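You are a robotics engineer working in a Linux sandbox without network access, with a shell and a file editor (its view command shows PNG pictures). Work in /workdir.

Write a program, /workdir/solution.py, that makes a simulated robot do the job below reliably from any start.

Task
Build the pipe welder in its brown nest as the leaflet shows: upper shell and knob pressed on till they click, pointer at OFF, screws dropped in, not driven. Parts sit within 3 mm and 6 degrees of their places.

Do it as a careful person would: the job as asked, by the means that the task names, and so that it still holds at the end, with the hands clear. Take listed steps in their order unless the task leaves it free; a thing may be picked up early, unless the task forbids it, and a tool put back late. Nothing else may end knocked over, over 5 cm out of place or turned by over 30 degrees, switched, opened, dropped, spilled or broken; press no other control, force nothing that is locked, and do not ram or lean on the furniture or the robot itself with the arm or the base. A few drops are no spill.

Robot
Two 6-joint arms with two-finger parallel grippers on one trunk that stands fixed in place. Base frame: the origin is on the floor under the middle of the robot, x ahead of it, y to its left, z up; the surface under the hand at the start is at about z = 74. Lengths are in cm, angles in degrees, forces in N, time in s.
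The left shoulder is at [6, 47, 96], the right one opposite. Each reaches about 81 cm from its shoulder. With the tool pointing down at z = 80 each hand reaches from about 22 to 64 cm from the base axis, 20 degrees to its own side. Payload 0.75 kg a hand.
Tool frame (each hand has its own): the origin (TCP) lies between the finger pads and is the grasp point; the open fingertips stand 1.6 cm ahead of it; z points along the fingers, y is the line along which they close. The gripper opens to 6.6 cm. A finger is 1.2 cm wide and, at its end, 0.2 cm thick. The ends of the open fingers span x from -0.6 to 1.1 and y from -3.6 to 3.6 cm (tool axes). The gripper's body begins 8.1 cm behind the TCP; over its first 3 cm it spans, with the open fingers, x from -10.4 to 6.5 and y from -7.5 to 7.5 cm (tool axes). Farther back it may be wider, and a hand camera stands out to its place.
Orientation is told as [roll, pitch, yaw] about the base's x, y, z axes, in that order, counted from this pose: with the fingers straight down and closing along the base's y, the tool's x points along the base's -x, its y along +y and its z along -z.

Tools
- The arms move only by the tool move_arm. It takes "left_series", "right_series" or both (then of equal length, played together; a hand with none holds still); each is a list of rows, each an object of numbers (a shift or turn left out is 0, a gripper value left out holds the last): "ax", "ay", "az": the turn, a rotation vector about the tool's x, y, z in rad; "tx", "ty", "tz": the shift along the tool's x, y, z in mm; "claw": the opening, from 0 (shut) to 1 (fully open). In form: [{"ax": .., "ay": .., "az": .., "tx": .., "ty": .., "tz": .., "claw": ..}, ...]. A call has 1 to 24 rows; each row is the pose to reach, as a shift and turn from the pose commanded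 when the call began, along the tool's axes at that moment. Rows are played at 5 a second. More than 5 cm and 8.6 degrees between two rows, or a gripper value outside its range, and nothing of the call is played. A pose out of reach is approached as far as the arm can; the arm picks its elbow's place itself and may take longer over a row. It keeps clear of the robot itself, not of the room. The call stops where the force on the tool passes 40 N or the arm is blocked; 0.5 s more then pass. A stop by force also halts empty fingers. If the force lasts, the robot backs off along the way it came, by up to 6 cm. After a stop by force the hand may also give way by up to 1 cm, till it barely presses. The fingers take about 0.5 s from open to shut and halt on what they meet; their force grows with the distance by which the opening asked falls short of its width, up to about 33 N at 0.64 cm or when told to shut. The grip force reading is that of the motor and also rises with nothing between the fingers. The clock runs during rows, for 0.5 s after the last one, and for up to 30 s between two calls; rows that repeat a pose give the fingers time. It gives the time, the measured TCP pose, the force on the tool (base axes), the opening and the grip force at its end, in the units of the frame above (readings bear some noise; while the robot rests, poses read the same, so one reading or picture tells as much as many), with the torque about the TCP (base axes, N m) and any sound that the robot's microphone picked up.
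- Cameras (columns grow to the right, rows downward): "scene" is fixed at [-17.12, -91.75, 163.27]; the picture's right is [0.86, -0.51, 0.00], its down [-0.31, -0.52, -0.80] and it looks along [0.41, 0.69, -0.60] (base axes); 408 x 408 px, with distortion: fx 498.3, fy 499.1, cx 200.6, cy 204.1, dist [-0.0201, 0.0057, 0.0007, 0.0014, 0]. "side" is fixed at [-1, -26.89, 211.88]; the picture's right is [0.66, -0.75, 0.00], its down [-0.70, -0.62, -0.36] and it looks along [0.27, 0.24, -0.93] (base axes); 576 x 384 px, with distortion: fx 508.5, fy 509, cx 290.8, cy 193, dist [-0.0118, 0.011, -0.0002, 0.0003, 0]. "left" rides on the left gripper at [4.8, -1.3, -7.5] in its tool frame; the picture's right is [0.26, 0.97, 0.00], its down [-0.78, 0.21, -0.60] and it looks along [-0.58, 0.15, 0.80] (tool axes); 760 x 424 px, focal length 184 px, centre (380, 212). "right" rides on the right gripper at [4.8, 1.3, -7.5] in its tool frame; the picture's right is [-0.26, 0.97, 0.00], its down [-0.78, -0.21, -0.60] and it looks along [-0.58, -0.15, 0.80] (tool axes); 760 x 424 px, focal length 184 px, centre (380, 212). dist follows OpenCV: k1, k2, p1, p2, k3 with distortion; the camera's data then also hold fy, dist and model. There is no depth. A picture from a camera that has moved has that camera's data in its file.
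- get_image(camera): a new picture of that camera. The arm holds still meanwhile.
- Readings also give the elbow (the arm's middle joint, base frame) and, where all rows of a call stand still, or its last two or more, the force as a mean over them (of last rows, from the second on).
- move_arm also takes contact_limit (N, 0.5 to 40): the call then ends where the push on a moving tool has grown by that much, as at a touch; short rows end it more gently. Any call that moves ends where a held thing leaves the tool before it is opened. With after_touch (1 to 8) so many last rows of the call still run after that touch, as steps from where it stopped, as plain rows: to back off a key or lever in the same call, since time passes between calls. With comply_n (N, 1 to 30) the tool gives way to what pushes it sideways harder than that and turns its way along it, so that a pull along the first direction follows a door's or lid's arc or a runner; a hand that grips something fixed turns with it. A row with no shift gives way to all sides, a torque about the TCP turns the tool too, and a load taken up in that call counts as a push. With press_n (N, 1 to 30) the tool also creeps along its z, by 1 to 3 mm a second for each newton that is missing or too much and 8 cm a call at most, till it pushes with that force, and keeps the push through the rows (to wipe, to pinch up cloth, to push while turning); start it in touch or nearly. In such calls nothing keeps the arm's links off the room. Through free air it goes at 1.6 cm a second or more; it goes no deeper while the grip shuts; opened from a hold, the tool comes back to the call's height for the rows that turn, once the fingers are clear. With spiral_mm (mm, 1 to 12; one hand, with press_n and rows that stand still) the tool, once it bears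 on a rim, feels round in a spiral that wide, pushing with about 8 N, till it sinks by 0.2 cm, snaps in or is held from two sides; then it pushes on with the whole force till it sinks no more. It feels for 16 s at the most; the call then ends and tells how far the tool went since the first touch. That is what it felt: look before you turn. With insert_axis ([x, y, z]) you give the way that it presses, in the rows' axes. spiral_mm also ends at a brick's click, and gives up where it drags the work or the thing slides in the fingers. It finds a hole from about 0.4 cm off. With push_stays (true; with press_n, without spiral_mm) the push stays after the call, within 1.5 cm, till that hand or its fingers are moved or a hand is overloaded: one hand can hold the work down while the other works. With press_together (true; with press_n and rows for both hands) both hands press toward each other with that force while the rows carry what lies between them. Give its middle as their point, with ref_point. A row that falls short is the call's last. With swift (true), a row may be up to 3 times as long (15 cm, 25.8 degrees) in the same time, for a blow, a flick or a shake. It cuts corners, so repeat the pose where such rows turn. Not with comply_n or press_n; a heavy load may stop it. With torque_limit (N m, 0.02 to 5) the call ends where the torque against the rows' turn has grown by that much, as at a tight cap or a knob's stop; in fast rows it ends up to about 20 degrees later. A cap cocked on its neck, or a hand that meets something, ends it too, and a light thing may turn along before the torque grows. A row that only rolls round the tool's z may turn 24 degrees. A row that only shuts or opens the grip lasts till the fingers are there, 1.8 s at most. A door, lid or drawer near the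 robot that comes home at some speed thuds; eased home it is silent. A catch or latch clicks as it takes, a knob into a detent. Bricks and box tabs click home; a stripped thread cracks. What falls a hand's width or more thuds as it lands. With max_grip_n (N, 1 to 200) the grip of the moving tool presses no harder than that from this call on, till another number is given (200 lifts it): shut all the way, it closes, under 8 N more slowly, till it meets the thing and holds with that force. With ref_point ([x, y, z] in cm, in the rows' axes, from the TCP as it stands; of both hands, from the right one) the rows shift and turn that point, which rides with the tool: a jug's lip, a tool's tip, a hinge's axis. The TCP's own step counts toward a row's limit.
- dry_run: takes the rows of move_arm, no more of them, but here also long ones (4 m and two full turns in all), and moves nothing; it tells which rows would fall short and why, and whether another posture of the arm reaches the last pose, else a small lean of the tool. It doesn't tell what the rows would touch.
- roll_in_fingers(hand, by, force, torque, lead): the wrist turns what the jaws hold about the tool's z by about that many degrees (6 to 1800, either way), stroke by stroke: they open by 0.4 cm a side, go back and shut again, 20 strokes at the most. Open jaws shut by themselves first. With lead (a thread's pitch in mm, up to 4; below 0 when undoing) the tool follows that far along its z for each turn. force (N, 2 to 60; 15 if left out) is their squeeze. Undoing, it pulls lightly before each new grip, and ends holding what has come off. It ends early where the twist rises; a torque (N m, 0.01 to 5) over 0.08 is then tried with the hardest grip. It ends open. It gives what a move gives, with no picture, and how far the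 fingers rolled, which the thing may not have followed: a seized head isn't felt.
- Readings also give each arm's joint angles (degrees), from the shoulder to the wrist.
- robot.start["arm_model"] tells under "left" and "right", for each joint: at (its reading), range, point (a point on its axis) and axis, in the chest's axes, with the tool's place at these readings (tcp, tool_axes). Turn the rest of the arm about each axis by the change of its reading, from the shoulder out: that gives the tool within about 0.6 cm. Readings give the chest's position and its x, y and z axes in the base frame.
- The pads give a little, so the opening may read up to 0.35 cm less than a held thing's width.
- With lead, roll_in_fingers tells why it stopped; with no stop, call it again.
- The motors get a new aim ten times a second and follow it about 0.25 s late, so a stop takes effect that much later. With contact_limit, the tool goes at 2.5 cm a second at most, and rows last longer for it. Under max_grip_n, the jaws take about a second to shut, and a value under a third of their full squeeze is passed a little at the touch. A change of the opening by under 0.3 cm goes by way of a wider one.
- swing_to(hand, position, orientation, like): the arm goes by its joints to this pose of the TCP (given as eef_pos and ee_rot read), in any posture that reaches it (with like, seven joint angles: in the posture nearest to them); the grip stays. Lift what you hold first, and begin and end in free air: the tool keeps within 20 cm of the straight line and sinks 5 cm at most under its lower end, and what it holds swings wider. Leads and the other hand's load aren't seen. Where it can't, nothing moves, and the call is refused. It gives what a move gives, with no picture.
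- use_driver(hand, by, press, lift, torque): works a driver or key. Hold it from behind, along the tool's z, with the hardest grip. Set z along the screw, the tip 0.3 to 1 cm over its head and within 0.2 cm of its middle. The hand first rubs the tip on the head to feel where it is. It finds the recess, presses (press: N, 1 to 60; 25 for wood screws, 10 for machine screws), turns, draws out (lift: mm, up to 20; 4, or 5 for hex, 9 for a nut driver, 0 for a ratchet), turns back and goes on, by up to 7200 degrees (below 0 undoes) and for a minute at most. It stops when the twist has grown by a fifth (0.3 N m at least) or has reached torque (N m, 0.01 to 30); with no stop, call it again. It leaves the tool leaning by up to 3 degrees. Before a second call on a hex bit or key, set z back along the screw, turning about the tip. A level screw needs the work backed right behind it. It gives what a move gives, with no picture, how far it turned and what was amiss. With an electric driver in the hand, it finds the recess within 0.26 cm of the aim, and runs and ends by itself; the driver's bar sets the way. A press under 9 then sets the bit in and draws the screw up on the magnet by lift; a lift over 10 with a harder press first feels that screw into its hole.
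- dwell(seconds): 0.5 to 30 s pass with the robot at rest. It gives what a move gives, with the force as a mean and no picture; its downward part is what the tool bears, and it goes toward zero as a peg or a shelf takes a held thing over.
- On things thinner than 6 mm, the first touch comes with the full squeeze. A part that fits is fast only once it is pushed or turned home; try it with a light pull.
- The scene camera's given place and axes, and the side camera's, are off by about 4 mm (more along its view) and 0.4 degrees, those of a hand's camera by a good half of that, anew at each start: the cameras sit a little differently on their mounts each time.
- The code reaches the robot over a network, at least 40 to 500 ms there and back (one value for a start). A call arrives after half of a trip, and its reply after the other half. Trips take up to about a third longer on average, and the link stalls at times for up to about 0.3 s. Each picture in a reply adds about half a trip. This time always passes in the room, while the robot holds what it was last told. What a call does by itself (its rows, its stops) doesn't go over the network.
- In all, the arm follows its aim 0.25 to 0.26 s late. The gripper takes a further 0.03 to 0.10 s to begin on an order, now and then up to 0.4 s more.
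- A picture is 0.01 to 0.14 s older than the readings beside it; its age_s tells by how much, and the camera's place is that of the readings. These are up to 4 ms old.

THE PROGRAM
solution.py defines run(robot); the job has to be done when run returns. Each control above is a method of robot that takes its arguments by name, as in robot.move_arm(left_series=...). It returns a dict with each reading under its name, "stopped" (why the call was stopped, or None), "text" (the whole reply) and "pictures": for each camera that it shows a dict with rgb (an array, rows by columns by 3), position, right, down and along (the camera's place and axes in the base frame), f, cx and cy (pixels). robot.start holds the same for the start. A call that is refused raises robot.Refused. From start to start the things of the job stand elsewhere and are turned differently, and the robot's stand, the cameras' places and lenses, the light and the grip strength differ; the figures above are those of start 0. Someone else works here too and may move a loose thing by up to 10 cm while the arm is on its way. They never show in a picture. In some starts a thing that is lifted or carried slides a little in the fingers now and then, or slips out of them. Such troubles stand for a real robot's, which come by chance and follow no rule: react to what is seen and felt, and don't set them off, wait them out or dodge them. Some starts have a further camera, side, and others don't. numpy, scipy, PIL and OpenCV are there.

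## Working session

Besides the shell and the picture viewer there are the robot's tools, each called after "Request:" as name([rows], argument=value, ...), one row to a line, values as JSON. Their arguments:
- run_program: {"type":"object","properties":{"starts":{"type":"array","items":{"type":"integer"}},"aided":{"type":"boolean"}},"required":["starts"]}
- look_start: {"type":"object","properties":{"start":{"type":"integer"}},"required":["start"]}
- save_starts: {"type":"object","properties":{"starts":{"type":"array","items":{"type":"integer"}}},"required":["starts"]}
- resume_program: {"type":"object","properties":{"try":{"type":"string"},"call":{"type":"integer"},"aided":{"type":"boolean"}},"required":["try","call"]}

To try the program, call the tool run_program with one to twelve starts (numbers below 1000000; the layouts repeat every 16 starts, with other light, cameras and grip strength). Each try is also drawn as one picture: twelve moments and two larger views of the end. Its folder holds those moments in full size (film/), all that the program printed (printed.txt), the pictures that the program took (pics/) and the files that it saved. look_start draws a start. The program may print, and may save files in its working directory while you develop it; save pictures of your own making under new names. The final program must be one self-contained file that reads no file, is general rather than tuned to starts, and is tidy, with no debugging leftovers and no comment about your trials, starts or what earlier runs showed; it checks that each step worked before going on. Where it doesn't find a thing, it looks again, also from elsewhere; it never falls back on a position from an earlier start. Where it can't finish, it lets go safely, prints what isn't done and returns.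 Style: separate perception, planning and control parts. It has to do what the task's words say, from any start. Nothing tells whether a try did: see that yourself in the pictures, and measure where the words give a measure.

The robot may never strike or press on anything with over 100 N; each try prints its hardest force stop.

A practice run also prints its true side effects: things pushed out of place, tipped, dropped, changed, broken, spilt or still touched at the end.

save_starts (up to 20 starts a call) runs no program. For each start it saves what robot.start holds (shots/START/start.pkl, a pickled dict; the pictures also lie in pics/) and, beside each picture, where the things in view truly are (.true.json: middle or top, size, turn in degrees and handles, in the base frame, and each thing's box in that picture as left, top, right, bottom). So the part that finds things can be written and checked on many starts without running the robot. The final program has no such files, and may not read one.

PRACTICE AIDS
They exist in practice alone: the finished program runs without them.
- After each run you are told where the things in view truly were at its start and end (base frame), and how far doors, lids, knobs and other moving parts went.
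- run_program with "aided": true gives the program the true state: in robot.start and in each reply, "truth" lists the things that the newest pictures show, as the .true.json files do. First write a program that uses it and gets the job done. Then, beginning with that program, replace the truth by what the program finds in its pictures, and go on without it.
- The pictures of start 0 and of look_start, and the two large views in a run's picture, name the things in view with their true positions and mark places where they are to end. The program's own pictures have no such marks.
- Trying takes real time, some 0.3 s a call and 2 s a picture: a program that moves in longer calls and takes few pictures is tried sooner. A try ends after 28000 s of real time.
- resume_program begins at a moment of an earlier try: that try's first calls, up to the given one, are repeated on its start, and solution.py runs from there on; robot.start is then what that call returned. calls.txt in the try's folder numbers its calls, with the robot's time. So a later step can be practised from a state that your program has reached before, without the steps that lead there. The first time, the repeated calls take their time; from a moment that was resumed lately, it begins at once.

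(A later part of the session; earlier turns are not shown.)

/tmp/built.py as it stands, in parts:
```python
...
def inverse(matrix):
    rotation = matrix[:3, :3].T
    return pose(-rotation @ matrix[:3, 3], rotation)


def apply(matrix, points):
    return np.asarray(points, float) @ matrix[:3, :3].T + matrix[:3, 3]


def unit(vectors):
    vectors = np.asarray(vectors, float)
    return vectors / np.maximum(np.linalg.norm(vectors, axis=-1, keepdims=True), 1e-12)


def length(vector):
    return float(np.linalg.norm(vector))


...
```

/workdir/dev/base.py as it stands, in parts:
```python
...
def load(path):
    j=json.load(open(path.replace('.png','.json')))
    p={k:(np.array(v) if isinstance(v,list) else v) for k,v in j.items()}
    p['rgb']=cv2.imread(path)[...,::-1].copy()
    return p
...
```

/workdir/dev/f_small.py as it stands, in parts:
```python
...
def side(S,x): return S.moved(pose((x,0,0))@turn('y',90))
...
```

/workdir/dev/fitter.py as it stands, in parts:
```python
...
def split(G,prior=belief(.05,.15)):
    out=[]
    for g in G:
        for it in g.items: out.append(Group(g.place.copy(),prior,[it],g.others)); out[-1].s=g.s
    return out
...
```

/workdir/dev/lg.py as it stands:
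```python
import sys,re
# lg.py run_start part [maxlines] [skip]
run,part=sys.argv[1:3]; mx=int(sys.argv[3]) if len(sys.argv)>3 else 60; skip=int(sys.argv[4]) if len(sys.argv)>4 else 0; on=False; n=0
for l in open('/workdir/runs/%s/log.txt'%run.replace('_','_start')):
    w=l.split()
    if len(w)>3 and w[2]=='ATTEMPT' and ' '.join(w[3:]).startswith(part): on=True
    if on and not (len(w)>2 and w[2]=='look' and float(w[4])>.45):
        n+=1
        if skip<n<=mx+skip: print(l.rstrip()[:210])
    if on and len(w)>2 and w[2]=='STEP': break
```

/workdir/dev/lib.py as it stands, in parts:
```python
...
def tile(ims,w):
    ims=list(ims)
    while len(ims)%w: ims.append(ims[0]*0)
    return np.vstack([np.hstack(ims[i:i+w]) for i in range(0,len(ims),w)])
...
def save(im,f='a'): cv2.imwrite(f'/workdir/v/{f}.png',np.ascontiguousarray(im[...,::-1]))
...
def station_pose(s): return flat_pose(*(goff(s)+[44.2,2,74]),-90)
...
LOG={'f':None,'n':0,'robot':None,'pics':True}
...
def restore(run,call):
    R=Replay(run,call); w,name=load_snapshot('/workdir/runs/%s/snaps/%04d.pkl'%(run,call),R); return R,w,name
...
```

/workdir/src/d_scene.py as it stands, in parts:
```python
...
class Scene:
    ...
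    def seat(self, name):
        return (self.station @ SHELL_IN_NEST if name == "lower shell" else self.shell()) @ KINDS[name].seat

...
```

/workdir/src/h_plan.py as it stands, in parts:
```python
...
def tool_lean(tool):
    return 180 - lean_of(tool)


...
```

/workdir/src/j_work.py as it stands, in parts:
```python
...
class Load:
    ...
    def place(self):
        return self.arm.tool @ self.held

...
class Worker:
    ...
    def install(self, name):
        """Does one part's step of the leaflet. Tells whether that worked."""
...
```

```bash
cd /workdir/dev && cat > picks3.py <<'EOF'
from lib import *
import lib
LOG['f']=open('/dev/null','w'); LOG['pics']=False
class Done(BaseException): pass
old=Arm.close
for run in sorted(sum([glob.glob('/workdir/runs/%s_start*'%r) for r in sys.argv[1:]],[])):
    run=os.path.basename(run); s=int(run.split('start')[1]); L=open('/workdir/runs/%s/log.txt'%run).read().split('\n')
    for i,l in enumerate(L):
        w=l.split()
        if len(w)>3 and w[2]=='ATTEMPT' and w[3]=='screw' and w[5]=='0':
            R,wk,name=restore(run,int(w[1][1:]))
            def close(arm,gap,gently):
                M=wk.scene.station@inverse(station_pose(s)); T=arm.tool
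                def near(): 
                    x=min((x for x in R.all if x['name']=='shell screw'),key=lambda x:length(apply(M,x['centre'])-apply(T,TIP))); return x
                a=near(); head=apply(inverse(T),apply(M,a['centre'])+1.2*UP)-TIP
                est=apply(inverse(T),apply(wk.scene.places[name],[0,0,2.56]))-TIP
                f0=arm.force
                try: old(arm,gap,gently)
                except Mishap: pass
                b=near(); d=(np.array(b['centre'])-a['centre'])@T[:3,:3]; dt=(arm.tool-T)[:3,3]@T[:3,:3]
                print(run[9:],name[-1],arm.side[0],'lean %2.0f'%tool_lean(T),'head',head.round(2),'est',est.round(2),'toolmove',dt.round(2),'moved',d.round(1),'t',b['tilt'],'gap',arm.gap,arm.grip,'EVENT' if abs(d[0])>.18 else '',flush=True)
                raise Done
            Arm.close=close
            try: wk.install(name)
            except Done: pass
            except SystemExit as e: print(run,name,e)
EOF
SRC=/workdir/bak/src_026 python picks3.py 026
```

```text
32 1 l lean 24 head [ 0.04 -0.07 -0.57] est [-0.01 -0.05 -0.62] toolmove [-0.05 -0.    0.01] moved [0. 0. 0.] t 1 gap 0.49 11.5 
32 2 l lean 25 head [ 0.02 -0.08 -0.5 ] est [-0.03 -0.08 -0.54] toolmove [ 0.02 -0.06  0.02] moved [-0.3  0.   0. ] t 0 gap 0.46 11.3 EVENT
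32 3 l lean 33 head [ 0.02 -0.04 -0.49] est [-0.04 -0.04 -0.53] toolmove [-0.13 -0.04  0.03] moved [0. 0. 0.] t 2 gap 0.46 9.7 
32 4 r lean 32 head [ 0.19 -0.   -0.43] est [ 0.15 -0.02 -0.47] toolmove [-0.05  0.06  0.06] moved [-0.1 -0.  -0.1] t 4 gap 0.43 11.3 
32 5 r lean 25 head [ 0.3   0.02 -0.31] est [ 0.25 -0.   -0.37] toolmove [-0.02  0.07  0.02] moved [-0.3  0.   0.1] t 1 gap 0.43 22.4 EVENT
33 1 l lean 24 head [-0.22 -0.03 -0.44] est [-0.27 -0.01 -0.49] toolmove [-0.03  0.01  0.06] moved [0. 0. 0.] t 0 gap 0.43 14.0 
33 2 r lean 24 head [-0.14  0.01 -0.61] est [-0.18 -0.01 -0.66] toolmove [-0.11  0.04  0.05] moved [0. 0. 0.] t 1 gap 0.43 13.9 
33 3 r lean 16 head [ 0.1   0.12 -0.55] est [ 0.06  0.11 -0.6 ] toolmove [0.09 0.07 0.12] moved [0. 0. 0.] t 2 gap 0.44 14.1 
33 4 r lean  8 head [ 0.07 -0.05 -0.48] est [ 0.04 -0.08 -0.54] toolmove [ 0.05 -0.07  0.07] moved [-0.3 -0.  -0.1] t 0 gap 0.46 15.2 EVENT
33 5 r lean  8 head [ 0.07  0.02 -0.36] est [ 0.04 -0.   -0.41] toolmove [0.1  0.05 0.15] moved [0. 0. 0.] t 2 gap 0.45 14.3 
34 1 l lean 24 head [-0.04  0.02 -0.57] est [-0.09  0.04 -0.62] toolmove [-0.   -0.01  0.01] moved [0. 0. 0.] t 1 gap 0.43 24.8 
34 2 l lean 24 head [ 0.12 -0.07 -0.32] est [ 0.08 -0.05 -0.36] toolmove [-0.05 -0.04  0.11] moved [0. 0. 0.] t 2 gap 0.43 11.2 
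34 3 r lean 16 head [ 0.12 -0.04 -0.43] est [ 0.1  -0.07 -0.49] toolmove [ 0.05 -0.01 -0.01] moved [-0.   0.  -0.1] t 1 gap 0.41 25.0 
34 4 r lean 16 head [ 0.08  0.04 -0.36] est [ 0.05 -0.   -0.42] toolmove [-0.09  0.03  0.05] moved [0. 0. 0.] t 3 gap 0.43 24.3 
34 5 r lean  9 head [-0.02 -0.09 -0.33] est [-0.02 -0.12 -0.39] toolmove [ 0.11 -0.09  0.07] moved [0. 0. 0.] t 1 gap 0.43 9.7 
35 1 l lean  0 head [-0.04  0.04 -0.38] est [-0.06  0.05 -0.44] toolmove [-0.   -0.01  0.02] moved [0. 0. 0.] t 1 gap 0.48 13.6 
35 2 l lean  8 head [ 0.14 -0.04 -0.39] est [ 0.12 -0.03 -0.45] toolmove [-0.02 -0.04  0.06] moved [0. 0. 0.] t 1 gap 0.44 12.3 
35 3 l lean  8 head [ 0.06 -0.04 -0.33] est [ 0.02 -0.04 -0.38] toolmove [0.02 0.01 0.1 ] moved [0. 0. 0.] t 2 gap 0.44 10.6 
35 4 l lean 16 head [ 0.06 -0.01 -0.47] est [ 0.03 -0.01 -0.52] toolmove [-0.03 -0.04  0.04] moved [0. 0. 0.] t 1 gap 0.44 10.3 
35 5 l lean 24 head [-0.12 -0.03 -0.62] est [-0.17 -0.02 -0.66] toolmove [-0.11 -0.06  0.05] moved [0. 0. 0.] t 2 gap 0.44 10.5 
36 1 l lean 33 head [ 0.19 -0.13 -0.53] est [ 0.14 -0.11 -0.58] toolmove [ 0.01 -0.06  0.02] moved [0. 0. 0.] t 3 gap 0.44 14.1 
36 2 l lean 40 head [-0.11  0.03 -0.52] est [-0.16  0.04 -0.55] toolmove [-0.11  0.02  0.01] moved [-0.1  0.  -0.1] t 2 gap 0.44 14.3 
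36 3 r lean 32 head [-0.05 -0.01 -0.5 ] est [-0.09 -0.03 -0.54] toolmove [-0.11  0.   -0.01] moved [-0.1 -0.  -0.1] t 2 gap 0.44 13.9 
36 4 r lean 24 head [-0.27  0.03 -0.69] est [-0.3  -0.02 -0.75] toolmove [-0.17  0.01  0.05] moved [0. 0. 0.] t 2 gap 0.48 17.6 
36 5 r lean 16 head [-0.    0.02 -0.49] est [-0.04 -0.01 -0.54] toolmove [-0.01  0.01  0.04] moved [0. 0. 0.] t 1 gap 0.48 17.7 
37 1 l lean 32 head [-0.04 -0.1  -0.51] est [-0.08 -0.07 -0.55] toolmove [-0.1  -0.03  0.03] moved [-0.1  0.  -0.1] t 3 gap 0.45 11.1 
37 2 l lean 32 head [-0.13  0.05 -0.57] est [-0.17  0.07 -0.62] toolmove [-0.12  0.06  0.05] moved [-0.1 -0.1 -0. ] t 5 gap 0.45 11.2 
37 3 r lean 32 head [ 0.1   0.01 -0.46] est [ 0.06 -0.01 -0.5 ] toolmove [-0.09 -0.15  0.13] moved [ 0.2 -0.1 -0.3] t 6 gap 0.48 13.2 EVENT
37 4 r lean 24 head [-0.04 -0.05 -0.58] est [-0.09 -0.08 -0.63] toolmove [-0.19 -0.03  0.02] moved [-0.   0.  -0.1] t 2 gap 0.5 13.5 
37 5 r lean 16 head [ 0.01  0.04 -0.66] est [-0.02 -0.   -0.72] toolmove [0.06 0.03 0.21] moved [0. 0. 0.] t 1 gap 0.48 14.0 
38 1 l lean 24 head [-0.37  0.06 -0.67] est [-0.41  0.08 -0.72] toolmove [-0.1  -0.02  0.01] moved [-0.   0.  -0.1] t 3 gap 0.46 9.8 
38 2 l lean 24 head [-0.11  0.   -0.48] est [-0.16  0.02 -0.53] toolmove [-0.16 -0.03  0.09] moved [0. 0. 0.] t 4 gap 0.46 10.1 
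38 3 r lean 16 head [-0.06  0.05 -0.63] est [-0.09  0.03 -0.69] toolmove [-0.09  0.02  0.04] moved [0. 0. 0.] t 2 gap 0.43 9.8 
38 4 r lean 17 head [ 0.02 -0.05 -0.53] est [-0.01 -0.08 -0.58] toolmove [-0.   -0.01  0.08] moved [0. 0. 0.] t 2 gap 0.49 11.2 
38 5 r lean  9 head [ 0.01 -0.02 -0.5 ] est [-0.02 -0.04 -0.56] toolmove [ 0.1  -0.03  0.09] moved [0. 0. 0.] t 3 gap 0.46 10.7 
39 1 l lean 24 head [ 0.11  0.05 -0.37] est [ 0.07  0.07 -0.42] toolmove [-0.03  0.02  0.02] moved [0. 0. 0.] t 0 gap 0.48 17.6 
39 2 l lean 24 head [ 0.1   0.05 -0.34] est [ 0.05  0.06 -0.39] toolmove [-0.07 -0.    0.02] moved [-0.   0.  -0.1] t 1 gap 0.45 16.9 
39 3 l lean 33 head [ 0.03 -0.06 -0.42] est [-0.02 -0.05 -0.46] toolmove [ 0.09 -0.03  0.08] moved [0. 0. 0.] t 1 gap 0.42 15.9 
39 4 r lean 32 head [ 0.09  0.02 -0.5 ] est [ 0.05 -0.01 -0.54] toolmove [-0.06  0.02  0.05] moved [0. 0. 0.] t 0 gap 0.42 16.1 
39 5 r lean 25 head [ 0.32  0.04 -0.33] est [ 0.28  0.01 -0.37] toolmove [ 0.1  -0.06  0.16] moved [ 0.6 -0.1 -0.3] t 12 gap 0.2 0.1 EVENT
40 1 r lean  8 head [-0.04 -0.15 -0.6 ] est [-0.07 -0.16 -0.66] toolmove [-0.07  0.    0.14] moved [0. 0. 0.] t 3 gap 0.46 14.5 
40 2 r lean  8 head [-0.02 -0.06 -0.38] est [-0.05 -0.08 -0.43] toolmove [-0.13 -0.06  0.05] moved [0. 0. 0.] t 3 gap 0.46 14.2 
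40 3 r lean  0 head [ 0.07 -0.08 -0.52] est [ 0.05 -0.09 -0.58] toolmove [ 0.02 -0.    0.16] moved [0. 0. 0.] t 1 gap 0.48 16.9 
40 4 r lean  1 head [ 0.18 -0.11 -0.21] est [ 0.14 -0.13 -0.27] toolmove [0.05 0.01 0.12] moved [0. 0. 0.] t 4 gap 0.48 17.5 
40 5 r lean  1 head [ 0.01  0.01 -0.61] est [-0.02  0.   -0.67] toolmove [0.03 0.02 0.02] moved [0. 0. 0.] t 1 gap 0.48 17.0 
41 1 r lean 16 head [-0.11 -0.16 -0.54] est [-0.15 -0.17 -0.59] toolmove [-0.05 -0.09  0.01] moved [-0.3 -0.   0.1] t 1 gap 0.4 28.2 EVENT
41 2 r lean  9 head [ 0.16 -0.06 -0.39] est [ 0.13 -0.08 -0.45] toolmove [0.02 0.01 0.09] moved [0. 0. 0.] t 2 gap 0.46 9.8 
41 3 r lean  1 head [-0.    0.01 -0.5 ] est [-0.03 -0.01 -0.56] toolmove [0.07 0.04 0.1 ] moved [0. 0. 0.] t 3 gap 0.46 9.2 
41 4 r lean  1 head [ 0.01 -0.04 -0.49] est [-0.   -0.05 -0.55] toolmove [0.09 0.02 0.19] moved [0. 0. 0.] t 1 gap 0.46 9.3 
41 5 r lean  1 head [ 0.24 -0.   -0.4 ] est [ 0.21 -0.04 -0.46] toolmove [ 0.01 -0.01  0.02] moved [0. 0. 0.] t 2 gap 0.5 10.1 
42 1 l lean 25 head [ 0.08 -0.   -0.42] est [ 0.04  0.01 -0.47] toolmove [0.02 0.02 0.06] moved [0. 0. 0.] t 1 gap 0.49 14.5 
42 2 l lean 25 head [ 0.03 -0.11 -0.36] est [-0.01 -0.1  -0.41] toolmove [ 0.04 -0.07  0.15] moved [0. 0. 0.] t 1 gap 0.43 11.3 
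42 3 l lean 32 head [ 0.08 -0.03 -0.43] est [ 0.03 -0.02 -0.47] toolmove [-0.08 -0.02  0.06] moved [0. 0. 0.] t 5 gap 0.45 11.8 
42 4 r lean 32 head [ 0.02  0.03 -0.54] est [-0.03  0.01 -0.58] toolmove [-0.16 -0.03  0.03] moved [-0.3 -0.1 -0.1] t 2 gap 0.46 14.5 EVENT
42 5 r lean 24 head [-0.06  0.01 -0.63] est [-0.11 -0.01 -0.67] toolmove [0.01 0.01 0.07] moved [0. 0. 0.] t 3 gap 0.45 12.1 
43 1 r lean 24 head [ 0.09  0.02 -0.46] est [ 0.04  0.03 -0.51] toolmove [-0.11  0.01  0.01] moved [0. 0. 0.] t 0 gap 0.44 11.2 
43 2 r lean 17 head [ 0.2   0.06 -0.24] est [ 0.16  0.06 -0.29] toolmove [0.05 0.   0.06] moved [0. 0. 0.] t 1 gap 0.44 22.2 
43 3 r lean 17 head [-0.03 -0.   -0.43] est [-0.07 -0.02 -0.48] toolmove [ 0.01 -0.02  0.04] moved [0. 0. 0.] t 0 gap 0.42 21.9 
43 4 r lean  8 head [-0.03 -0.01 -0.39] est [-0.07 -0.03 -0.45] toolmove [0.02 0.02 0.05] moved [0. 0. 0.] t 1 gap 0.48 13.6 
43 5 r lean  0 head [ 0.2   0.08 -0.29] est [ 0.17  0.05 -0.36] toolmove [ 0.1  -0.    0.07] moved [0. 0. 0.] t 1 gap 0.48 14.3 
```

```bash
cd /workdir && python dev/lg.py 026_33 "screw 1" 42; echo; python dev/lg.py 026_36 "screw 1" 36
```

```text
1278 c635 ATTEMPT screw 1 0
1278 c635 PLAN screw 1 left 0.55 24 0 True 13.31
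1289 c638 measure screw 1 0.42 41 [0.1 -0.0 0.0|0.0 0.0 -0.0] #128
1298 c642 near screw 1 2.35 [0.22 -0.18 0.22] 2.20
1300 c643 grip screw 1 0.43 14.00 2.40
1305 c647 measure upper shell 0.51 212 [0.4 0.8 -0.0|0.0 0.0 0.0] #129
1305 c647 rod 0.44 [-0.00 -0.17] 0.04 [-0.03 -0.19] 0.04 2.12 #130
1319 c655 TRY screw 1 no (1.1 0.3 0.0 F5)
1323 c659 measure upper shell 0.60 230 [0.2 0.0 -0.0|0.0 0.0 -0.0] #131
1323 c659 rod 0.44 [-0.00 -0.05] 0.04 [0.07 0.02] 0.03 2.97 #132
1334 c665 TRY screw 1 no (1.3 2.1 0.4 F5)
1338 c669 measure upper shell 0.62 212 [-0.1 0.0 -0.0|-0.0 -0.0 0.1] #133
1338 c669 rod 0.44 [0.00 0.00] 0.04 [0.00 0.04] 0.05 1.81 #134
1346 c673 TRY screw 1 no (0.2 -0.2 0.0 F5)
1351 c677 measure upper shell 0.61 211 [0.0 0.1 -0.0|-0.0 0.0 0.1] #135
1351 c677 rod 0.44 [-0.00 -0.02] 0.04 [-0.03 -0.16] 0.07 3.60 #136
1360 c682 TRY screw 1 no (-0.0 0.2 0.2 F6)
1364 c686 measure upper shell 0.61 230 [-0.1 -0.0 0.0|0.0 -0.0 -0.0] #137
1364 c686 rod 0.44 [0.00 0.00] 0.04 [-0.10 0.38] 0.03 12.22 #138
1364 c686 MISHAP the screw 1 has turned in the fingers
1364 c686 ATTEMPT screw 1 1
1367 c687 MISHAP the screw 1 has turned in the fingers
1367 c687 ATTEMPT screw 1 2
1368 c688 MISHAP the screw 1 has turned in the fingers
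1368 c688 ATTEMPT screw 1 3
1382 c695 open 1.75 1.74 0.10 0.40
1411 c706 standing screw 1 sc 0.1 q -0.50 sup 0.12 [-0.9 2.8 0.8|23.6 23.6 0.0] False #139
1423 c710 standing screw 1 sc 0.1 q -0.77 sup 0.17 [0.1 -0.0 0.0|0.0 0.1 0.0] False #140
1457 c729 look left 0.44 249 [-0.1 -0.0 0.0|-0.0 0.0 0.0]
1562 c788 TRUTH screw 1 [0.06 8.53 -2.54] yaw 0 tilt 0
1562 c788 STEP screw 1 False cpu 132.39

1020 c532 ATTEMPT screw 1 0
1020 c532 PLAN screw 1 left 0.55 32 0 True 20.06
1030 c535 measure screw 1 0.44 42 [0.0 0.0 0.0|0.0 0.0 -0.0] #110
1039 c539 near screw 1 2.35 [-0.25 0.06 -0.09] 1.20
1041 c540 grip screw 1 0.44 14.10 3.00
1046 c544 measure upper shell 0.59 226 [0.1 0.2 -0.0|0.0 0.0 0.1] #111
1046 c544 rod 0.44 [-0.00 -0.07] 0.05 [-0.09 0.11] 0.03 5.60 #112
1046 c544 MISHAP the screw 1 has turned in the fingers
1046 c544 ATTEMPT screw 1 1
1049 c545 MISHAP the screw 1 has turned in the fingers
1049 c545 ATTEMPT screw 1 2
1050 c546 MISHAP the screw 1 has turned in the fingers
1050 c546 ATTEMPT screw 1 3
1062 c553 open 1.75 1.72 0.00 0.50
1074 c558 close screw 1 sc 0.2 q 0.31 sup 0.55 [2.8 5.7 2.6|89.1 -54.0 89.4] lean 90 #113
1074 c558 MISHAP no hand can take the screw 1 as it lies
1074 c558 ATTEMPT screw 1 4
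1087 c563 close screw 1 sc 0.2 q 0.28 sup 0.51 [0.3 -0.7 -0.0|-0.0 -0.0 -0.5] lean 90 #114
1087 c563 MISHAP no hand can take the screw 1 as it lies
1087 c563 ATTEMPT screw 1 5
1100 c568 close screw 1 sc 0.2 q 0.36 sup 0.46 [0.4 0.1 -0.0|0.0 0.0 -0.4] lean 90 #115
1100 c568 MISHAP no hand can take the screw 1 as it lies
1100 c568 ATTEMPT screw 1 6
1113 c573 close screw 1 sc 0.2 q 0.33 sup 0.50 [-0.3 0.1 -0.0|0.0 0.0 0.8] lean 90 #116
1113 c573 MISHAP no hand can take the screw 1 as it lies
1113 c573 TRUTH screw 1 [0.03 8.56 -2.54] yaw 0 tilt 0
1113 c573 STEP screw 1 False cpu 103.12
```

```bash
cd /workdir && python dev/lg.py 026_32 "screw 3" 50 | cut -c1-170
```

```text
1006 c635 ATTEMPT screw 3 0
1006 c635 PLAN screw 3 left 0.55 32 0 True 19.22
1009 c637 measure screw 3 0.36 43 [-0.0 -0.2 0.0|0.0 0.0 -0.0] #125
1017 c641 near screw 3 2.35 [0.04 0.03 -0.01] 2.50
1019 c642 grip screw 3 0.46 9.70 2.90
1024 c646 measure upper shell 0.28 136 [0.2 -0.2 0.1|0.0 -0.0 0.1] #126
1024 c646 rod 0.46 [0.00 0.03] 0.04 [0.02 0.22] 0.03 6.26 #127
1031 c652 TRY screw 3 IN (0.3 0.9 -4.0 F1)
1032 c654 hole -0.03 -0.16 0.03 [0.00 0.30] 0.46 (0.5 1.0 -5.5 F2) #128
1036 c658 measure upper shell 0.37 99 [-0.1 0.2 -0.0|-0.0 -0.0 -0.1] #129
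1036 c658 rod 0.46 [-0.00 -0.05] 0.05 [-0.06 0.33] 0.03 11.04 #130
1045 c665 TRY screw 3 IN (-0.2 -1.1 -3.4 F2)
1046 c667 hole 0.01 -0.71 0.03 [-0.00 -0.12] 0.46 (-0.0 -0.7 -5.5 F3) #131
1050 c671 measure upper shell 0.42 78 [0.1 0.3 0.0|0.0 0.0 -0.1] #132
1050 c671 rod 0.46 [-0.00 -0.10] 0.23 [0.00 -0.33] 0.03 7.61 #133
1057 c677 TRY screw 3 no (0.4 -0.1 -1.6 F7)
1060 c681 measure upper shell 0.35 91 [-0.0 -0.2 -0.0|-0.0 -0.0 -0.0] #134
1060 c681 rod 0.46 [-0.00 -0.02] 0.51 [0.05 -0.05] 0.03 0.74 #135
1067 c686 TRY screw 3 no (-0.9 0.5 -1.7 F5)
1070 c690 measure upper shell 0.31 108 [0.1 -0.2 0.0|0.0 0.0 0.0] #136
1070 c690 rod 0.46 [0.00 0.00] 0.09 [0.00 -0.04] 0.03 0.72 #137
1076 c695 TRY screw 3 no (0.0 0.2 -2.1 F7)
1079 c699 measure upper shell 0.53 61 [-0.0 -0.0 -0.0|-0.0 0.0 0.0] #138
1079 c699 rod 0.46 [0.00 0.03] 0.10 [0.10 -0.09] 0.03 2.43 #139
1088 c706 TRY screw 3 no (1.1 0.5 -2.2 F6)
1091 c710 measure upper shell 0.28 123 [0.0 -0.1 0.0|0.0 0.0 0.0] #140
1091 c710 rod 0.46 [0.00 0.05] 0.05 [0.02 0.13] 0.03 3.41 #141
1098 c715 TRY screw 3 IN (-0.6 -1.8 -3.2 F2)
1099 c717 hole -0.07 -0.87 0.03 [-0.00 -0.27] 0.46 (-1.1 -2.3 -5.9 F2) #142
1102 c721 measure upper shell 0.47 67 [-0.0 0.0 -0.0|-0.0 -0.0 0.0] #143
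1102 c721 rod 0.46 [0.00 0.13] 1.20 [-0.03 -0.22] 0.03 5.21 #144
1111 c727 TRY screw 3 no (-0.3 0.8 -2.4 F5)
1114 c731 measure upper shell 0.28 134 [0.0 -0.0 -0.0|0.0 0.0 0.0] #145
1114 c731 rod 0.46 [0.00 0.05] 0.05 [0.02 0.00] 0.03 0.92 #146
1123 c738 TRY screw 3 no (0.3 1.6 -1.9 F5)
1126 c742 measure upper shell 0.40 89 [-0.1 -0.0 -0.0|0.0 -0.0 0.0] #147
1126 c742 rod 0.46 [0.00 0.03] 0.05 [0.08 -0.07] 0.03 2.24 #148
1137 c750 TRY screw 3 no (3.5 -0.7 -2.1 F5)
1140 c754 measure upper shell 0.39 103 [0.0 0.2 -0.0|-0.0 -0.0 -0.0] #149
1140 c754 rod 0.46 [0.00 0.03] 0.04 [0.00 -0.00] 0.03 0.64 #150
1149 c761 TRY screw 3 no (1.4 0.3 -2.1 F6)
1152 c765 measure upper shell 0.38 124 [-0.1 -0.1 -0.0|0.0 0.0 0.1] #151
1152 c765 rod 0.46 [0.00 0.08] 0.06 [0.03 -0.06] 0.03 1.53 #152
1162 c772 TRY screw 3 no (0.9 1.0 -2.0 F5)
1165 c776 measure upper shell 0.39 150 [0.0 0.0 0.0|-0.0 -0.0 -0.1] #153
1165 c776 rod 0.46 [-0.00 -0.15] 0.06 [0.03 -0.04] 0.03 3.20 #154
1170 c781 TRY screw 3 IN (-1.7 -1.2 -4.1 F2)
1171 c783 hole 0.11 -0.66 0.03 [-0.00 -0.10] 0.46 (-1.8 -0.9 -6.2 F3) #155
1175 c787 measure upper shell 0.38 132 [-0.0 -0.1 0.0|0.0 0.0 0.1] #156
1175 c787 rod 0.46 [-0.00 -0.10] 0.06 [-0.03 -0.05] 0.03 1.19 #157
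```

```bash
cd /workdir/dev && sed -n 75,183p ../src/b_shapes.py | grep -n -i "upper\|SCREW_HOLES" ; cat > st.py <<'EOF'
from lib import *
import lib
# st.py run call [maxcalls] : replay a screw step; true screw in the tool's frame and against its hole
LOG['f']=sys.stdout if os.environ.get('V') else open('/dev/null','w'); LOG['pics']=False
class Done(BaseException): pass
run=sys.argv[1].replace('_','_start'); s=int(run.split('start')[1]); c0=int(sys.argv[2]); last=int(sys.argv[3]) if len(sys.argv)>3 else 1e9; first=int(sys.argv[4]) if len(sys.argv)>4 else 0
R,wk,name=restore(run,c0); old=Arm._send; H=[np.array([0,0,-.5])]
def send(arm,*a,**k):
    try: old(arm,*a,**k)
    finally:
        if LOG['calls']>last: raise Done
        if wk.load is not None:
            M=wk.scene.station@inverse(station_pose(s)); T=arm.tool; tip=apply(T,TIP)
            x=min((x for x in R.all if x['name']=='shell screw'),key=lambda x:length(apply(M,x['centre'])-tip)); c=apply(M,x['centre']); t=np.radians(x['tilt'])
            us=np.array([[np.sin(t)*np.cos(b),np.sin(t)*np.sin(b),np.cos(t)] for b in np.radians(np.arange(0,360,5))])
            hs=apply(inverse(T),c+1.2*us)-TIP; i=np.argmin(((hs-H[0])**2*[1,4,.3]).sum(1)); H[0]=hs[i]*[1,0,1]*.5+H[0]*.5
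            hole=apply(wk.scene.seat(name),[0,0,1.95]); A=np.array([np.cross(UP,unit(T[:3,1]*[1,1,0])),unit(T[:3,1]*[1,1,0]),UP])
            bel=apply(wk.load.place(),[0,0,0])
            if LOG['calls']>=first: print('c%d %-10s gap %.2f F%3.0f | head %s t%2d u %s | tip-hole %s believed %s'%(LOG['calls'],sys._getframe(2).f_code.co_name if sys._getframe(2).f_code.co_name!='_follow' else sys._getframe(3).f_code.co_name,arm.gap,arm.force[2],(10*hs[i]).round(1),x['tilt'],np.degrees(A[:2]@us[i]).round(),(10*A@(c-1.36*us[i]-hole)).round(1),(10*A@(bel-hole)).round(1)))
Arm._send=send
try: wk.install(name)
except Done: pass
EOF
SRC=/workdir/bak/src_026 python st.py 026_32 635 740
```

```text
31:                + [boss.at(x, y) for x, y in SCREW_HOLES])
34:def upper_shell_shape():
42:                + [decal(circle(*SCREW_HOLES[number], 0.185, 10), top, hole) for number in (1, 4)]
43:                + [lathe([(0.362, 1.2), (0.362, top + 0.01)], YELLOW, 12).at(*SCREW_HOLES[number])
103:    "upper shell": upper_shell_shape(),
c643 rise       gap 0.46 F -4 | head [ 0.4 -0.  -5.2] t 3 u [-3.  0.] | tip-hole [-115.9  143.3   -7.9] believed [-116.8  143.7   -8.1]
c645 travel     gap 0.46 F  2 | head [-0.   0.  -6.3] t 2 u [-2.  1.] | tip-hole [ 2.4 -3.  14.1] believed [ 2.6 -2.7 12.8]
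c647 home_in    gap 0.46 F  2 | head [ 0.7 -0.2 -6.4] t 4 u [-2.  3.] | tip-hole [ 0.1 -1.9  4. ] believed [-0.8 -0.2  3.1]
c648 home_in    gap 0.46 F  1 | head [ 0.8 -0.  -5.5] t 4 u [-4.  2.] | tip-hole [1.5 0.2 2. ] believed [0.1 1.1 2. ]
c649 sink       gap 0.46 F  2 | head [ 0.8 -0.1 -6.3] t 4 u [-2.  3.] | tip-hole [ 0.6 -1.   2. ] believed [-0.5  0.5  1.3]
c650 sink       gap 0.46 F  2 | head [ 1.1  0.  -5.8] t 4 u [-4.  0.] | tip-hole [ 1.6  0.6 -1. ] believed [-0.4  0.6 -1.1]
c651 sink       gap 0.46 F  4 | head [ 1.  0. -6.] t 5 u [-4.  3.] | tip-hole [ 1. -1. -1.] believed [-0.9  0.4 -1.3]
c652 sink       gap 0.46 F  1 | head [ 1.2 -0.2 -6.1] t 4 u [-1.  4.] | tip-hole [ 0.4 -1.1 -4. ] believed [-0.6  0.8 -4.4]
c653 sink       gap 0.46 F  2 | head [ 1.1 -0.1 -6.7] t 4 u [-1.  4.] | tip-hole [ 0.3 -1.1 -5. ] believed [-0.7  0.7 -5.9]
c655 rise       gap 0.46 F -4 | head [ 0.5 -0.  -6.2] t 2 u [ 2. -0.] | tip-hole [-1.2  0.3  6.9] believed [-0.2  0.3  6.3]
c657 rise       gap 0.46 F -4 | head [ 1.1 -0.2 -5.7] t 2 u [-0.  2.] | tip-hole [ 0.2 -0.7 15.9] believed [-0.2  0.4 16. ]
c659 home_in    gap 0.46 F  2 | head [ 0.7  0.1 -5.6] t11 u [-10.   4.] | tip-hole [ 4.3 -0.1  2.2] believed [0.1 1.5 1.7]
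c660 home_in    gap 0.46 F  3 | head [ 1.2 -0.  -5.9] t11 u [-11.   3.] | tip-hole [ 5.6 -1.8  2.2] believed [ 0.7 -0.5  1.6]
c661 home_in    gap 0.46 F  2 | head [ 0.7 -0.  -6.2] t11 u [-11.   2.] | tip-hole [ 5.3 -0.2  4.2] believed [0.7 0.6 3.3]
c662 sink       gap 0.46 F  2 | head [ 0.4 -0.  -6.2] t11 u [-11.   2.] | tip-hole [ 5.3 -0.2  2.2] believed [1.  0.6 1.2]
c663 sink       gap 0.46 F  3 | head [ 0.4  0.  -5.7] t11 u [-11.   2.] | tip-hole [ 5.3 -0.2  0.2] believed [ 1.1  0.6 -0.4]
c664 sink       gap 0.46 F  2 | head [ 1.  -0.1 -6.5] t11 u [-10.   4.] | tip-hole [ 6.  -1.1 -1.8] believed [ 1.5  0.6 -3. ]
c665 sink       gap 0.46 F  2 | head [ 0.4  0.  -5.8] t11 u [-11.   1.] | tip-hole [ 5.3  0.  -2.8] believed [ 1.1  0.4 -3.5]
c666 sink       gap 0.46 F  3 | head [ 0.5  0.1 -5.9] t12 u [-12.   1.] | tip-hole [ 5.6  0.  -4.8] believed [ 0.7  0.4 -5.6]
c668 rise       gap 0.46 F -4 | head [ 0.2  0.1 -6.6] t12 u [-11.   4.] | tip-hole [ 4.9 -1.6  8.2] believed [0.6 0.1 6.6]
c670 rise       gap 0.46 F -3 | head [ 0.1  0.  -6.2] t12 u [-12.   1.] | tip-hole [ 4.2 -0.4 17.2] believed [-0.2  0.1 16. ]
c672 home_in    gap 0.46 F  2 | head [ 0.7 -0.  -6.4] t 4 u [-4.  1.] | tip-hole [0.5 0.3 4. ] believed [-0.9  0.6  2.9]
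c673 home_in    gap 0.46 F  2 | head [ 0.9 -0.1 -6.3] t 4 u [-3.  2.] | tip-hole [ 2.7 -0.1  3. ] believed [1.4 0.8 2. ]
c674 sink       gap 0.46 F  2 | head [ 0.4  0.1 -6.1] t 4 u [-4.  1.] | tip-hole [2.7 0.1 2. ] believed [1.9 0.5 1. ]
c675 sink       gap 0.46 F  2 | head [ 0.6 -0.  -5.3] t 4 u [-4.  1.] | tip-hole [ 2.7  0.1 -0. ] believed [ 1.9  0.6 -0.2]
c676 sink       gap 0.46 F  4 | head [ 0.5 -0.  -5.6] t 5 u [-5.  1.] | tip-hole [ 3.   0.3 -1. ] believed [ 1.6  0.4 -1.5]
c677 sink       gap 0.46 F  7 | head [ 0.9 -0.  -5.9] t 7 u [-6.  3.] | tip-hole [ 2.8 -1.2 -1. ] believed [ 0.2  0.  -1.7]
c678 rise       gap 0.46 F -5 | head [ 0.7  0.  -6.4] t 5 u [-5. -1.] | tip-hole [4.4 1.  6. ] believed [2.4 0.4 4.9]
c680 rise       gap 0.46 F -4 | head [ 1.  -0.1 -6.5] t 5 u [-4.  3.] | tip-hole [ 4.5 -1.4 17. ] believed [ 2.7 -0.2 15.8]
c682 home_in    gap 0.46 F  3 | head [ 0.4  0.  -6. ] t 4 u [-4.  1.] | tip-hole [ 1. -1.  4.] believed [ 0.1 -0.5  3. ]
c683 home_in    gap 0.46 F  2 | head [ 0.9 -0.  -6.6] t 4 u [-4.  1.] | tip-hole [ 1.5 -0.1  4. ] believed [-0.3  0.3  2.7]
c684 sink       gap 0.46 F  1 | head [ 1.1 -0.  -6.3] t 4 u [-4.  0.] | tip-hole [ 2.  1. -0.] believed [ 0.3  1.1 -1. ]
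c685 sink       gap 0.46 F  4 | head [ 0.9  0.  -5.9] t 4 u [-4.  2.] | tip-hole [ 1.9  0.7 -1. ] believed [ 0.7  1.4 -1.7]
c686 sink       gap 0.46 F  5 | head [ 1.   0.  -6.1] t 5 u [-5.  1.] | tip-hole [ 2.2  0.8 -1. ] believed [ 0.2  1.3 -1.8]
c687 rise       gap 0.46 F -4 | head [ 1.  -0.  -6.1] t 5 u [-4.  3.] | tip-hole [ 3. -0.  6.] believed [1.3 1.1 5.2]
c689 rise       gap 0.46 F -4 | head [ 0.6  0.1 -6. ] t 5 u [-5.  1.] | tip-hole [ 3.6  1.1 15. ] believed [ 2.   1.6 14.1]
c691 home_in    gap 0.46 F  3 | head [ 0.5 -0.  -5.7] t 4 u [-4. -1.] | tip-hole [2.1 1.4 2.9] believed [1.1 1.  2.3]
c692 sink       gap 0.46 F  2 | head [ 0.7 -0.  -6.6] t 4 u [-2.  3.] | tip-hole [ 2.6 -0.1  1.9] believed [1.9 1.3 0.5]
c693 sink       gap 0.46 F  2 | head [ 0.8  0.  -6.3] t 4 u [-3.  2.] | tip-hole [ 2.8  0.1 -0.1] believed [ 1.7  1.1 -1.2]
c694 sink       gap 0.46 F  3 | head [ 1.2 -0.  -6. ] t 4 u [-4.  1.] | tip-hole [ 3.   0.4 -1.1] believed [ 1.3  0.9 -1.7]
c695 sink       gap 0.46 F  7 | head [ 0.9 -0.1 -6.3] t 6 u [-6. -1.] | tip-hole [ 2.6  1.5 -1. ] believed [ 0.1  0.8 -2.1]
c696 rise       gap 0.46 F -4 | head [ 1.   0.1 -7. ] t 7 u [-7. -0.] | tip-hole [4.7 2.5 6. ] believed [1.4 2.3 4.2]
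c698 rise       gap 0.46 F -4 | head [ 0.8  0.  -6.4] t 7 u [-7.  1.] | tip-hole [ 4.2  1.4 16. ] believed [ 1.2  1.5 14.7]
c700 home_in    gap 0.46 F  2 | head [ 0.5  0.  -6.5] t 5 u [-5.  2.] | tip-hole [ 0.4 -0.4  4. ] believed [-1.2  0.1  2.4]
c701 home_in    gap 0.46 F  3 | head [ 0.9  0.  -6.1] t 5 u [-5.  1.] | tip-hole [0.6 2.  3. ] believed [-1.4  2.2  2. ]
c702 home_in    gap 0.46 F  1 | head [ 1.2 -0.1 -6.8] t 5 u [-5.  2.] | tip-hole [3.2 0.3 3. ] believed [0.9 1.  1.5]
c703 sink       gap 0.46 F  2 | head [ 0.8  0.  -6.5] t 5 u [-4.  3.] | tip-hole [ 3.  0. -0.] believed [ 1.6  1.3 -1.4]
c704 sink       gap 0.46 F  4 | head [ 0.7 -0.  -6.1] t 6 u [-6.  1.] | tip-hole [ 3.5  0.5 -1. ] believed [ 1.5  0.9 -2.2]
c705 sink       gap 0.46 F  4 | head [ 1.  -0.1 -6.2] t 8 u [-7.  4.] | tip-hole [ 3.3 -1.  -1. ] believed [ 0.3  0.5 -2.1]
c706 sink       gap 0.46 F  6 | head [ 0.5 -0.  -6.3] t 9 u [-9. -1.] | tip-hole [ 2.8  0.7 -0.9] believed [-0.6 -0.1 -2.5]
c707 rise       gap 0.46 F -4 | head [ 0.4  0.1 -6.5] t 9 u [-8.  4.] | tip-hole [ 3.  -2.   7.1] believed [-0.1 -0.5  5.3]
c709 rise       gap 0.46 F -4 | head [ 0.   0.  -6.4] t 9 u [-8.  3.] | tip-hole [ 3.  -1.8 16.1] believed [ 0.2 -0.7 14.2]
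c711 home_in    gap 0.46 F  2 | head [ 0.7  0.  -7. ] t12 u [-11.   5.] | tip-hole [ 5.5 -0.9  4.2] believed [0.5 1.3 2.1]
c712 home_in    gap 0.46 F  2 | head [ 0.1 -0.1 -6. ] t12 u [-12.   2.] | tip-hole [ 6.6 -0.7  4.2] believed [2.1 0.2 2.8]
c713 sink       gap 0.46 F  3 | head [ 0.9  0.1 -6.8] t12 u [-12.   2.] | tip-hole [ 8.  -0.3  1.2] believed [ 2.6  0.4 -0.5]
c714 sink       gap 0.46 F  2 | head [ 0.8  0.  -6.5] t12 u [-11.   5.] | tip-hole [ 7.2 -1.9  0.2] believed [ 2.5  0.2 -1.3]
c715 sink       gap 0.46 F  2 | head [ 0.8  0.  -6.8] t12 u [-11.   5.] | tip-hole [ 7.2 -1.9 -1.8] believed [ 2.3  0.2 -3.6]
c716 sink       gap 0.46 F  2 | head [ 0.4  0.1 -6.3] t12 u [-10.   6.] | tip-hole [ 7.1 -2.1 -4.8] believed [ 3.   0.3 -6.3]
c718 rise       gap 0.46 F -4 | head [ 0.6 -0.  -6.6] t12 u [-11.   3.] | tip-hole [ 9.6 -1.6  7.2] believed [ 4.6 -0.4  5.5]
c720 rise       gap 0.46 F -4 | head [ 0.8  0.1 -6.5] t12 u [-12.   2.] | tip-hole [10.6 -1.8 16.2] believed [ 5.2 -1.2 14.6]
c722 home_in    gap 0.46 F  1 | head [ 0.8 -0.  -6.7] t 7 u [-6.  4.] | tip-hole [ 3.  -0.9  2. ] believed [0.4 0.7 0.4]
c723 home_in    gap 0.46 F  2 | head [ 0.2  0.1 -6.6] t 6 u [-6.  1.] | tip-hole [-0.6 -0.5  8. ] believed [-2.9 -0.3  6.2]
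c724 home_in    gap 0.46 F  3 | head [ 1.  -0.1 -6.9] t 6 u [-6.  2.] | tip-hole [2.5 0.8 3. ] believed [-0.3  1.7  1.3]
c725 sink       gap 0.46 F  1 | head [ 0.5  0.  -6. ] t 7 u [-6.  3.] | tip-hole [2.7 0.8 0. ] believed [ 0.5  1.7 -1.2]
c726 sink       gap 0.46 F  3 | head [ 0.6  0.  -6.4] t 7 u [-7.  3.] | tip-hole [ 2.7  0.8 -1. ] believed [ 0.2  1.7 -2.5]
c727 sink       gap 0.46 F  5 | head [ 0.7 -0.1 -6.5] t 8 u [-8.  1.] | tip-hole [ 3.1  1.1 -1. ] believed [-0.2  1.4 -2.6]
c728 rise       gap 0.46 F -3 | head [-0.   0.1 -6.7] t 8 u [-8.  0.] | tip-hole [3.6 2.2 6. ] believed [0.8 2.1 3.9]
c730 rise       gap 0.46 F -3 | head [ 0.1 -0.  -6.6] t 8 u [-8.  2.] | tip-hole [ 4.4  1.3 14. ] believed [ 1.8  2.  12.1]
c732 home_in    gap 0.46 F  2 | head [ 1.3 -0.  -6.7] t 7 u [-7.  2.] | tip-hole [ 3.2 -0.4  2. ] believed [-0.4  0.4  0.9]
c733 home_in    gap 0.46 F  2 | head [ 0.9  0.  -6.3] t 7 u [-6.  4.] | tip-hole [ 3.8 -1.3  4. ] believed [1.1 0.1 3. ]
c734 home_in    gap 0.46 F  2 | head [ 0.6 -0.  -7.2] t 7 u [-6.  4.] | tip-hole [2.5 0.4 5. ] believed [-0.4  2.2  3. ]
c735 sink       gap 0.46 F  1 | head [ 0.7 -0.  -6.4] t 7 u [-6.  4.] | tip-hole [2.5 0.4 2. ] believed [0.  2.3 0.9]
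c736 sink       gap 0.46 F  2 | head [ 0.5  0.  -6.1] t 7 u [-6.  4.] | tip-hole [ 2.6  0.6 -1. ] believed [ 0.4  2.1 -2. ]
c737 sink       gap 0.46 F  4 | head [ 0.5  0.  -6.3] t 8 u [-8.  2.] | tip-hole [ 3.   0.9 -1. ] believed [-0.2  1.8 -2.2]
c738 sink       gap 0.46 F  5 | head [ 0.8 -0.1 -6.6] t10 u [-10.   0.] | tip-hole [ 3.6  1.4 -0.9] believed [-1.2  1.4 -2.4]
c739 rise       gap 0.46 F -4 | head [ 0.8 -0.1 -6.6] t10 u [-10.   0.] | tip-hole [4.1 2.2 5.1] believed [-0.5  2.4  3.6]
```

```bash
cd /workdir/dev && cat fits.py; python - <<'EOF'
from lib import *
L=[(32,127),(32,128),(32,130),(32,133),(32,135),(32,137),(32,141),(32,146),(33,134),(33,136),(33,138),(36,112)]
save(tile([cv2.imread('/workdir/runs/026_start%d/fits/%03d.jpg'%x)[...,::-1] for x in L],4))
EOF
```

```text
from lib import *
ims=[]; run=None
for a in sys.argv[1:]:
    if '_' in a: run=a.replace('_','_start')
    else: ims.append(label(cv2.resize(cv2.imread('/workdir/runs/%s/fits/%03d.jpg'%(run,int(a)))[...,::-1],(300,300),interpolation=cv2.INTER_AREA),run[9:],295))
save(tile(ims,5))
```

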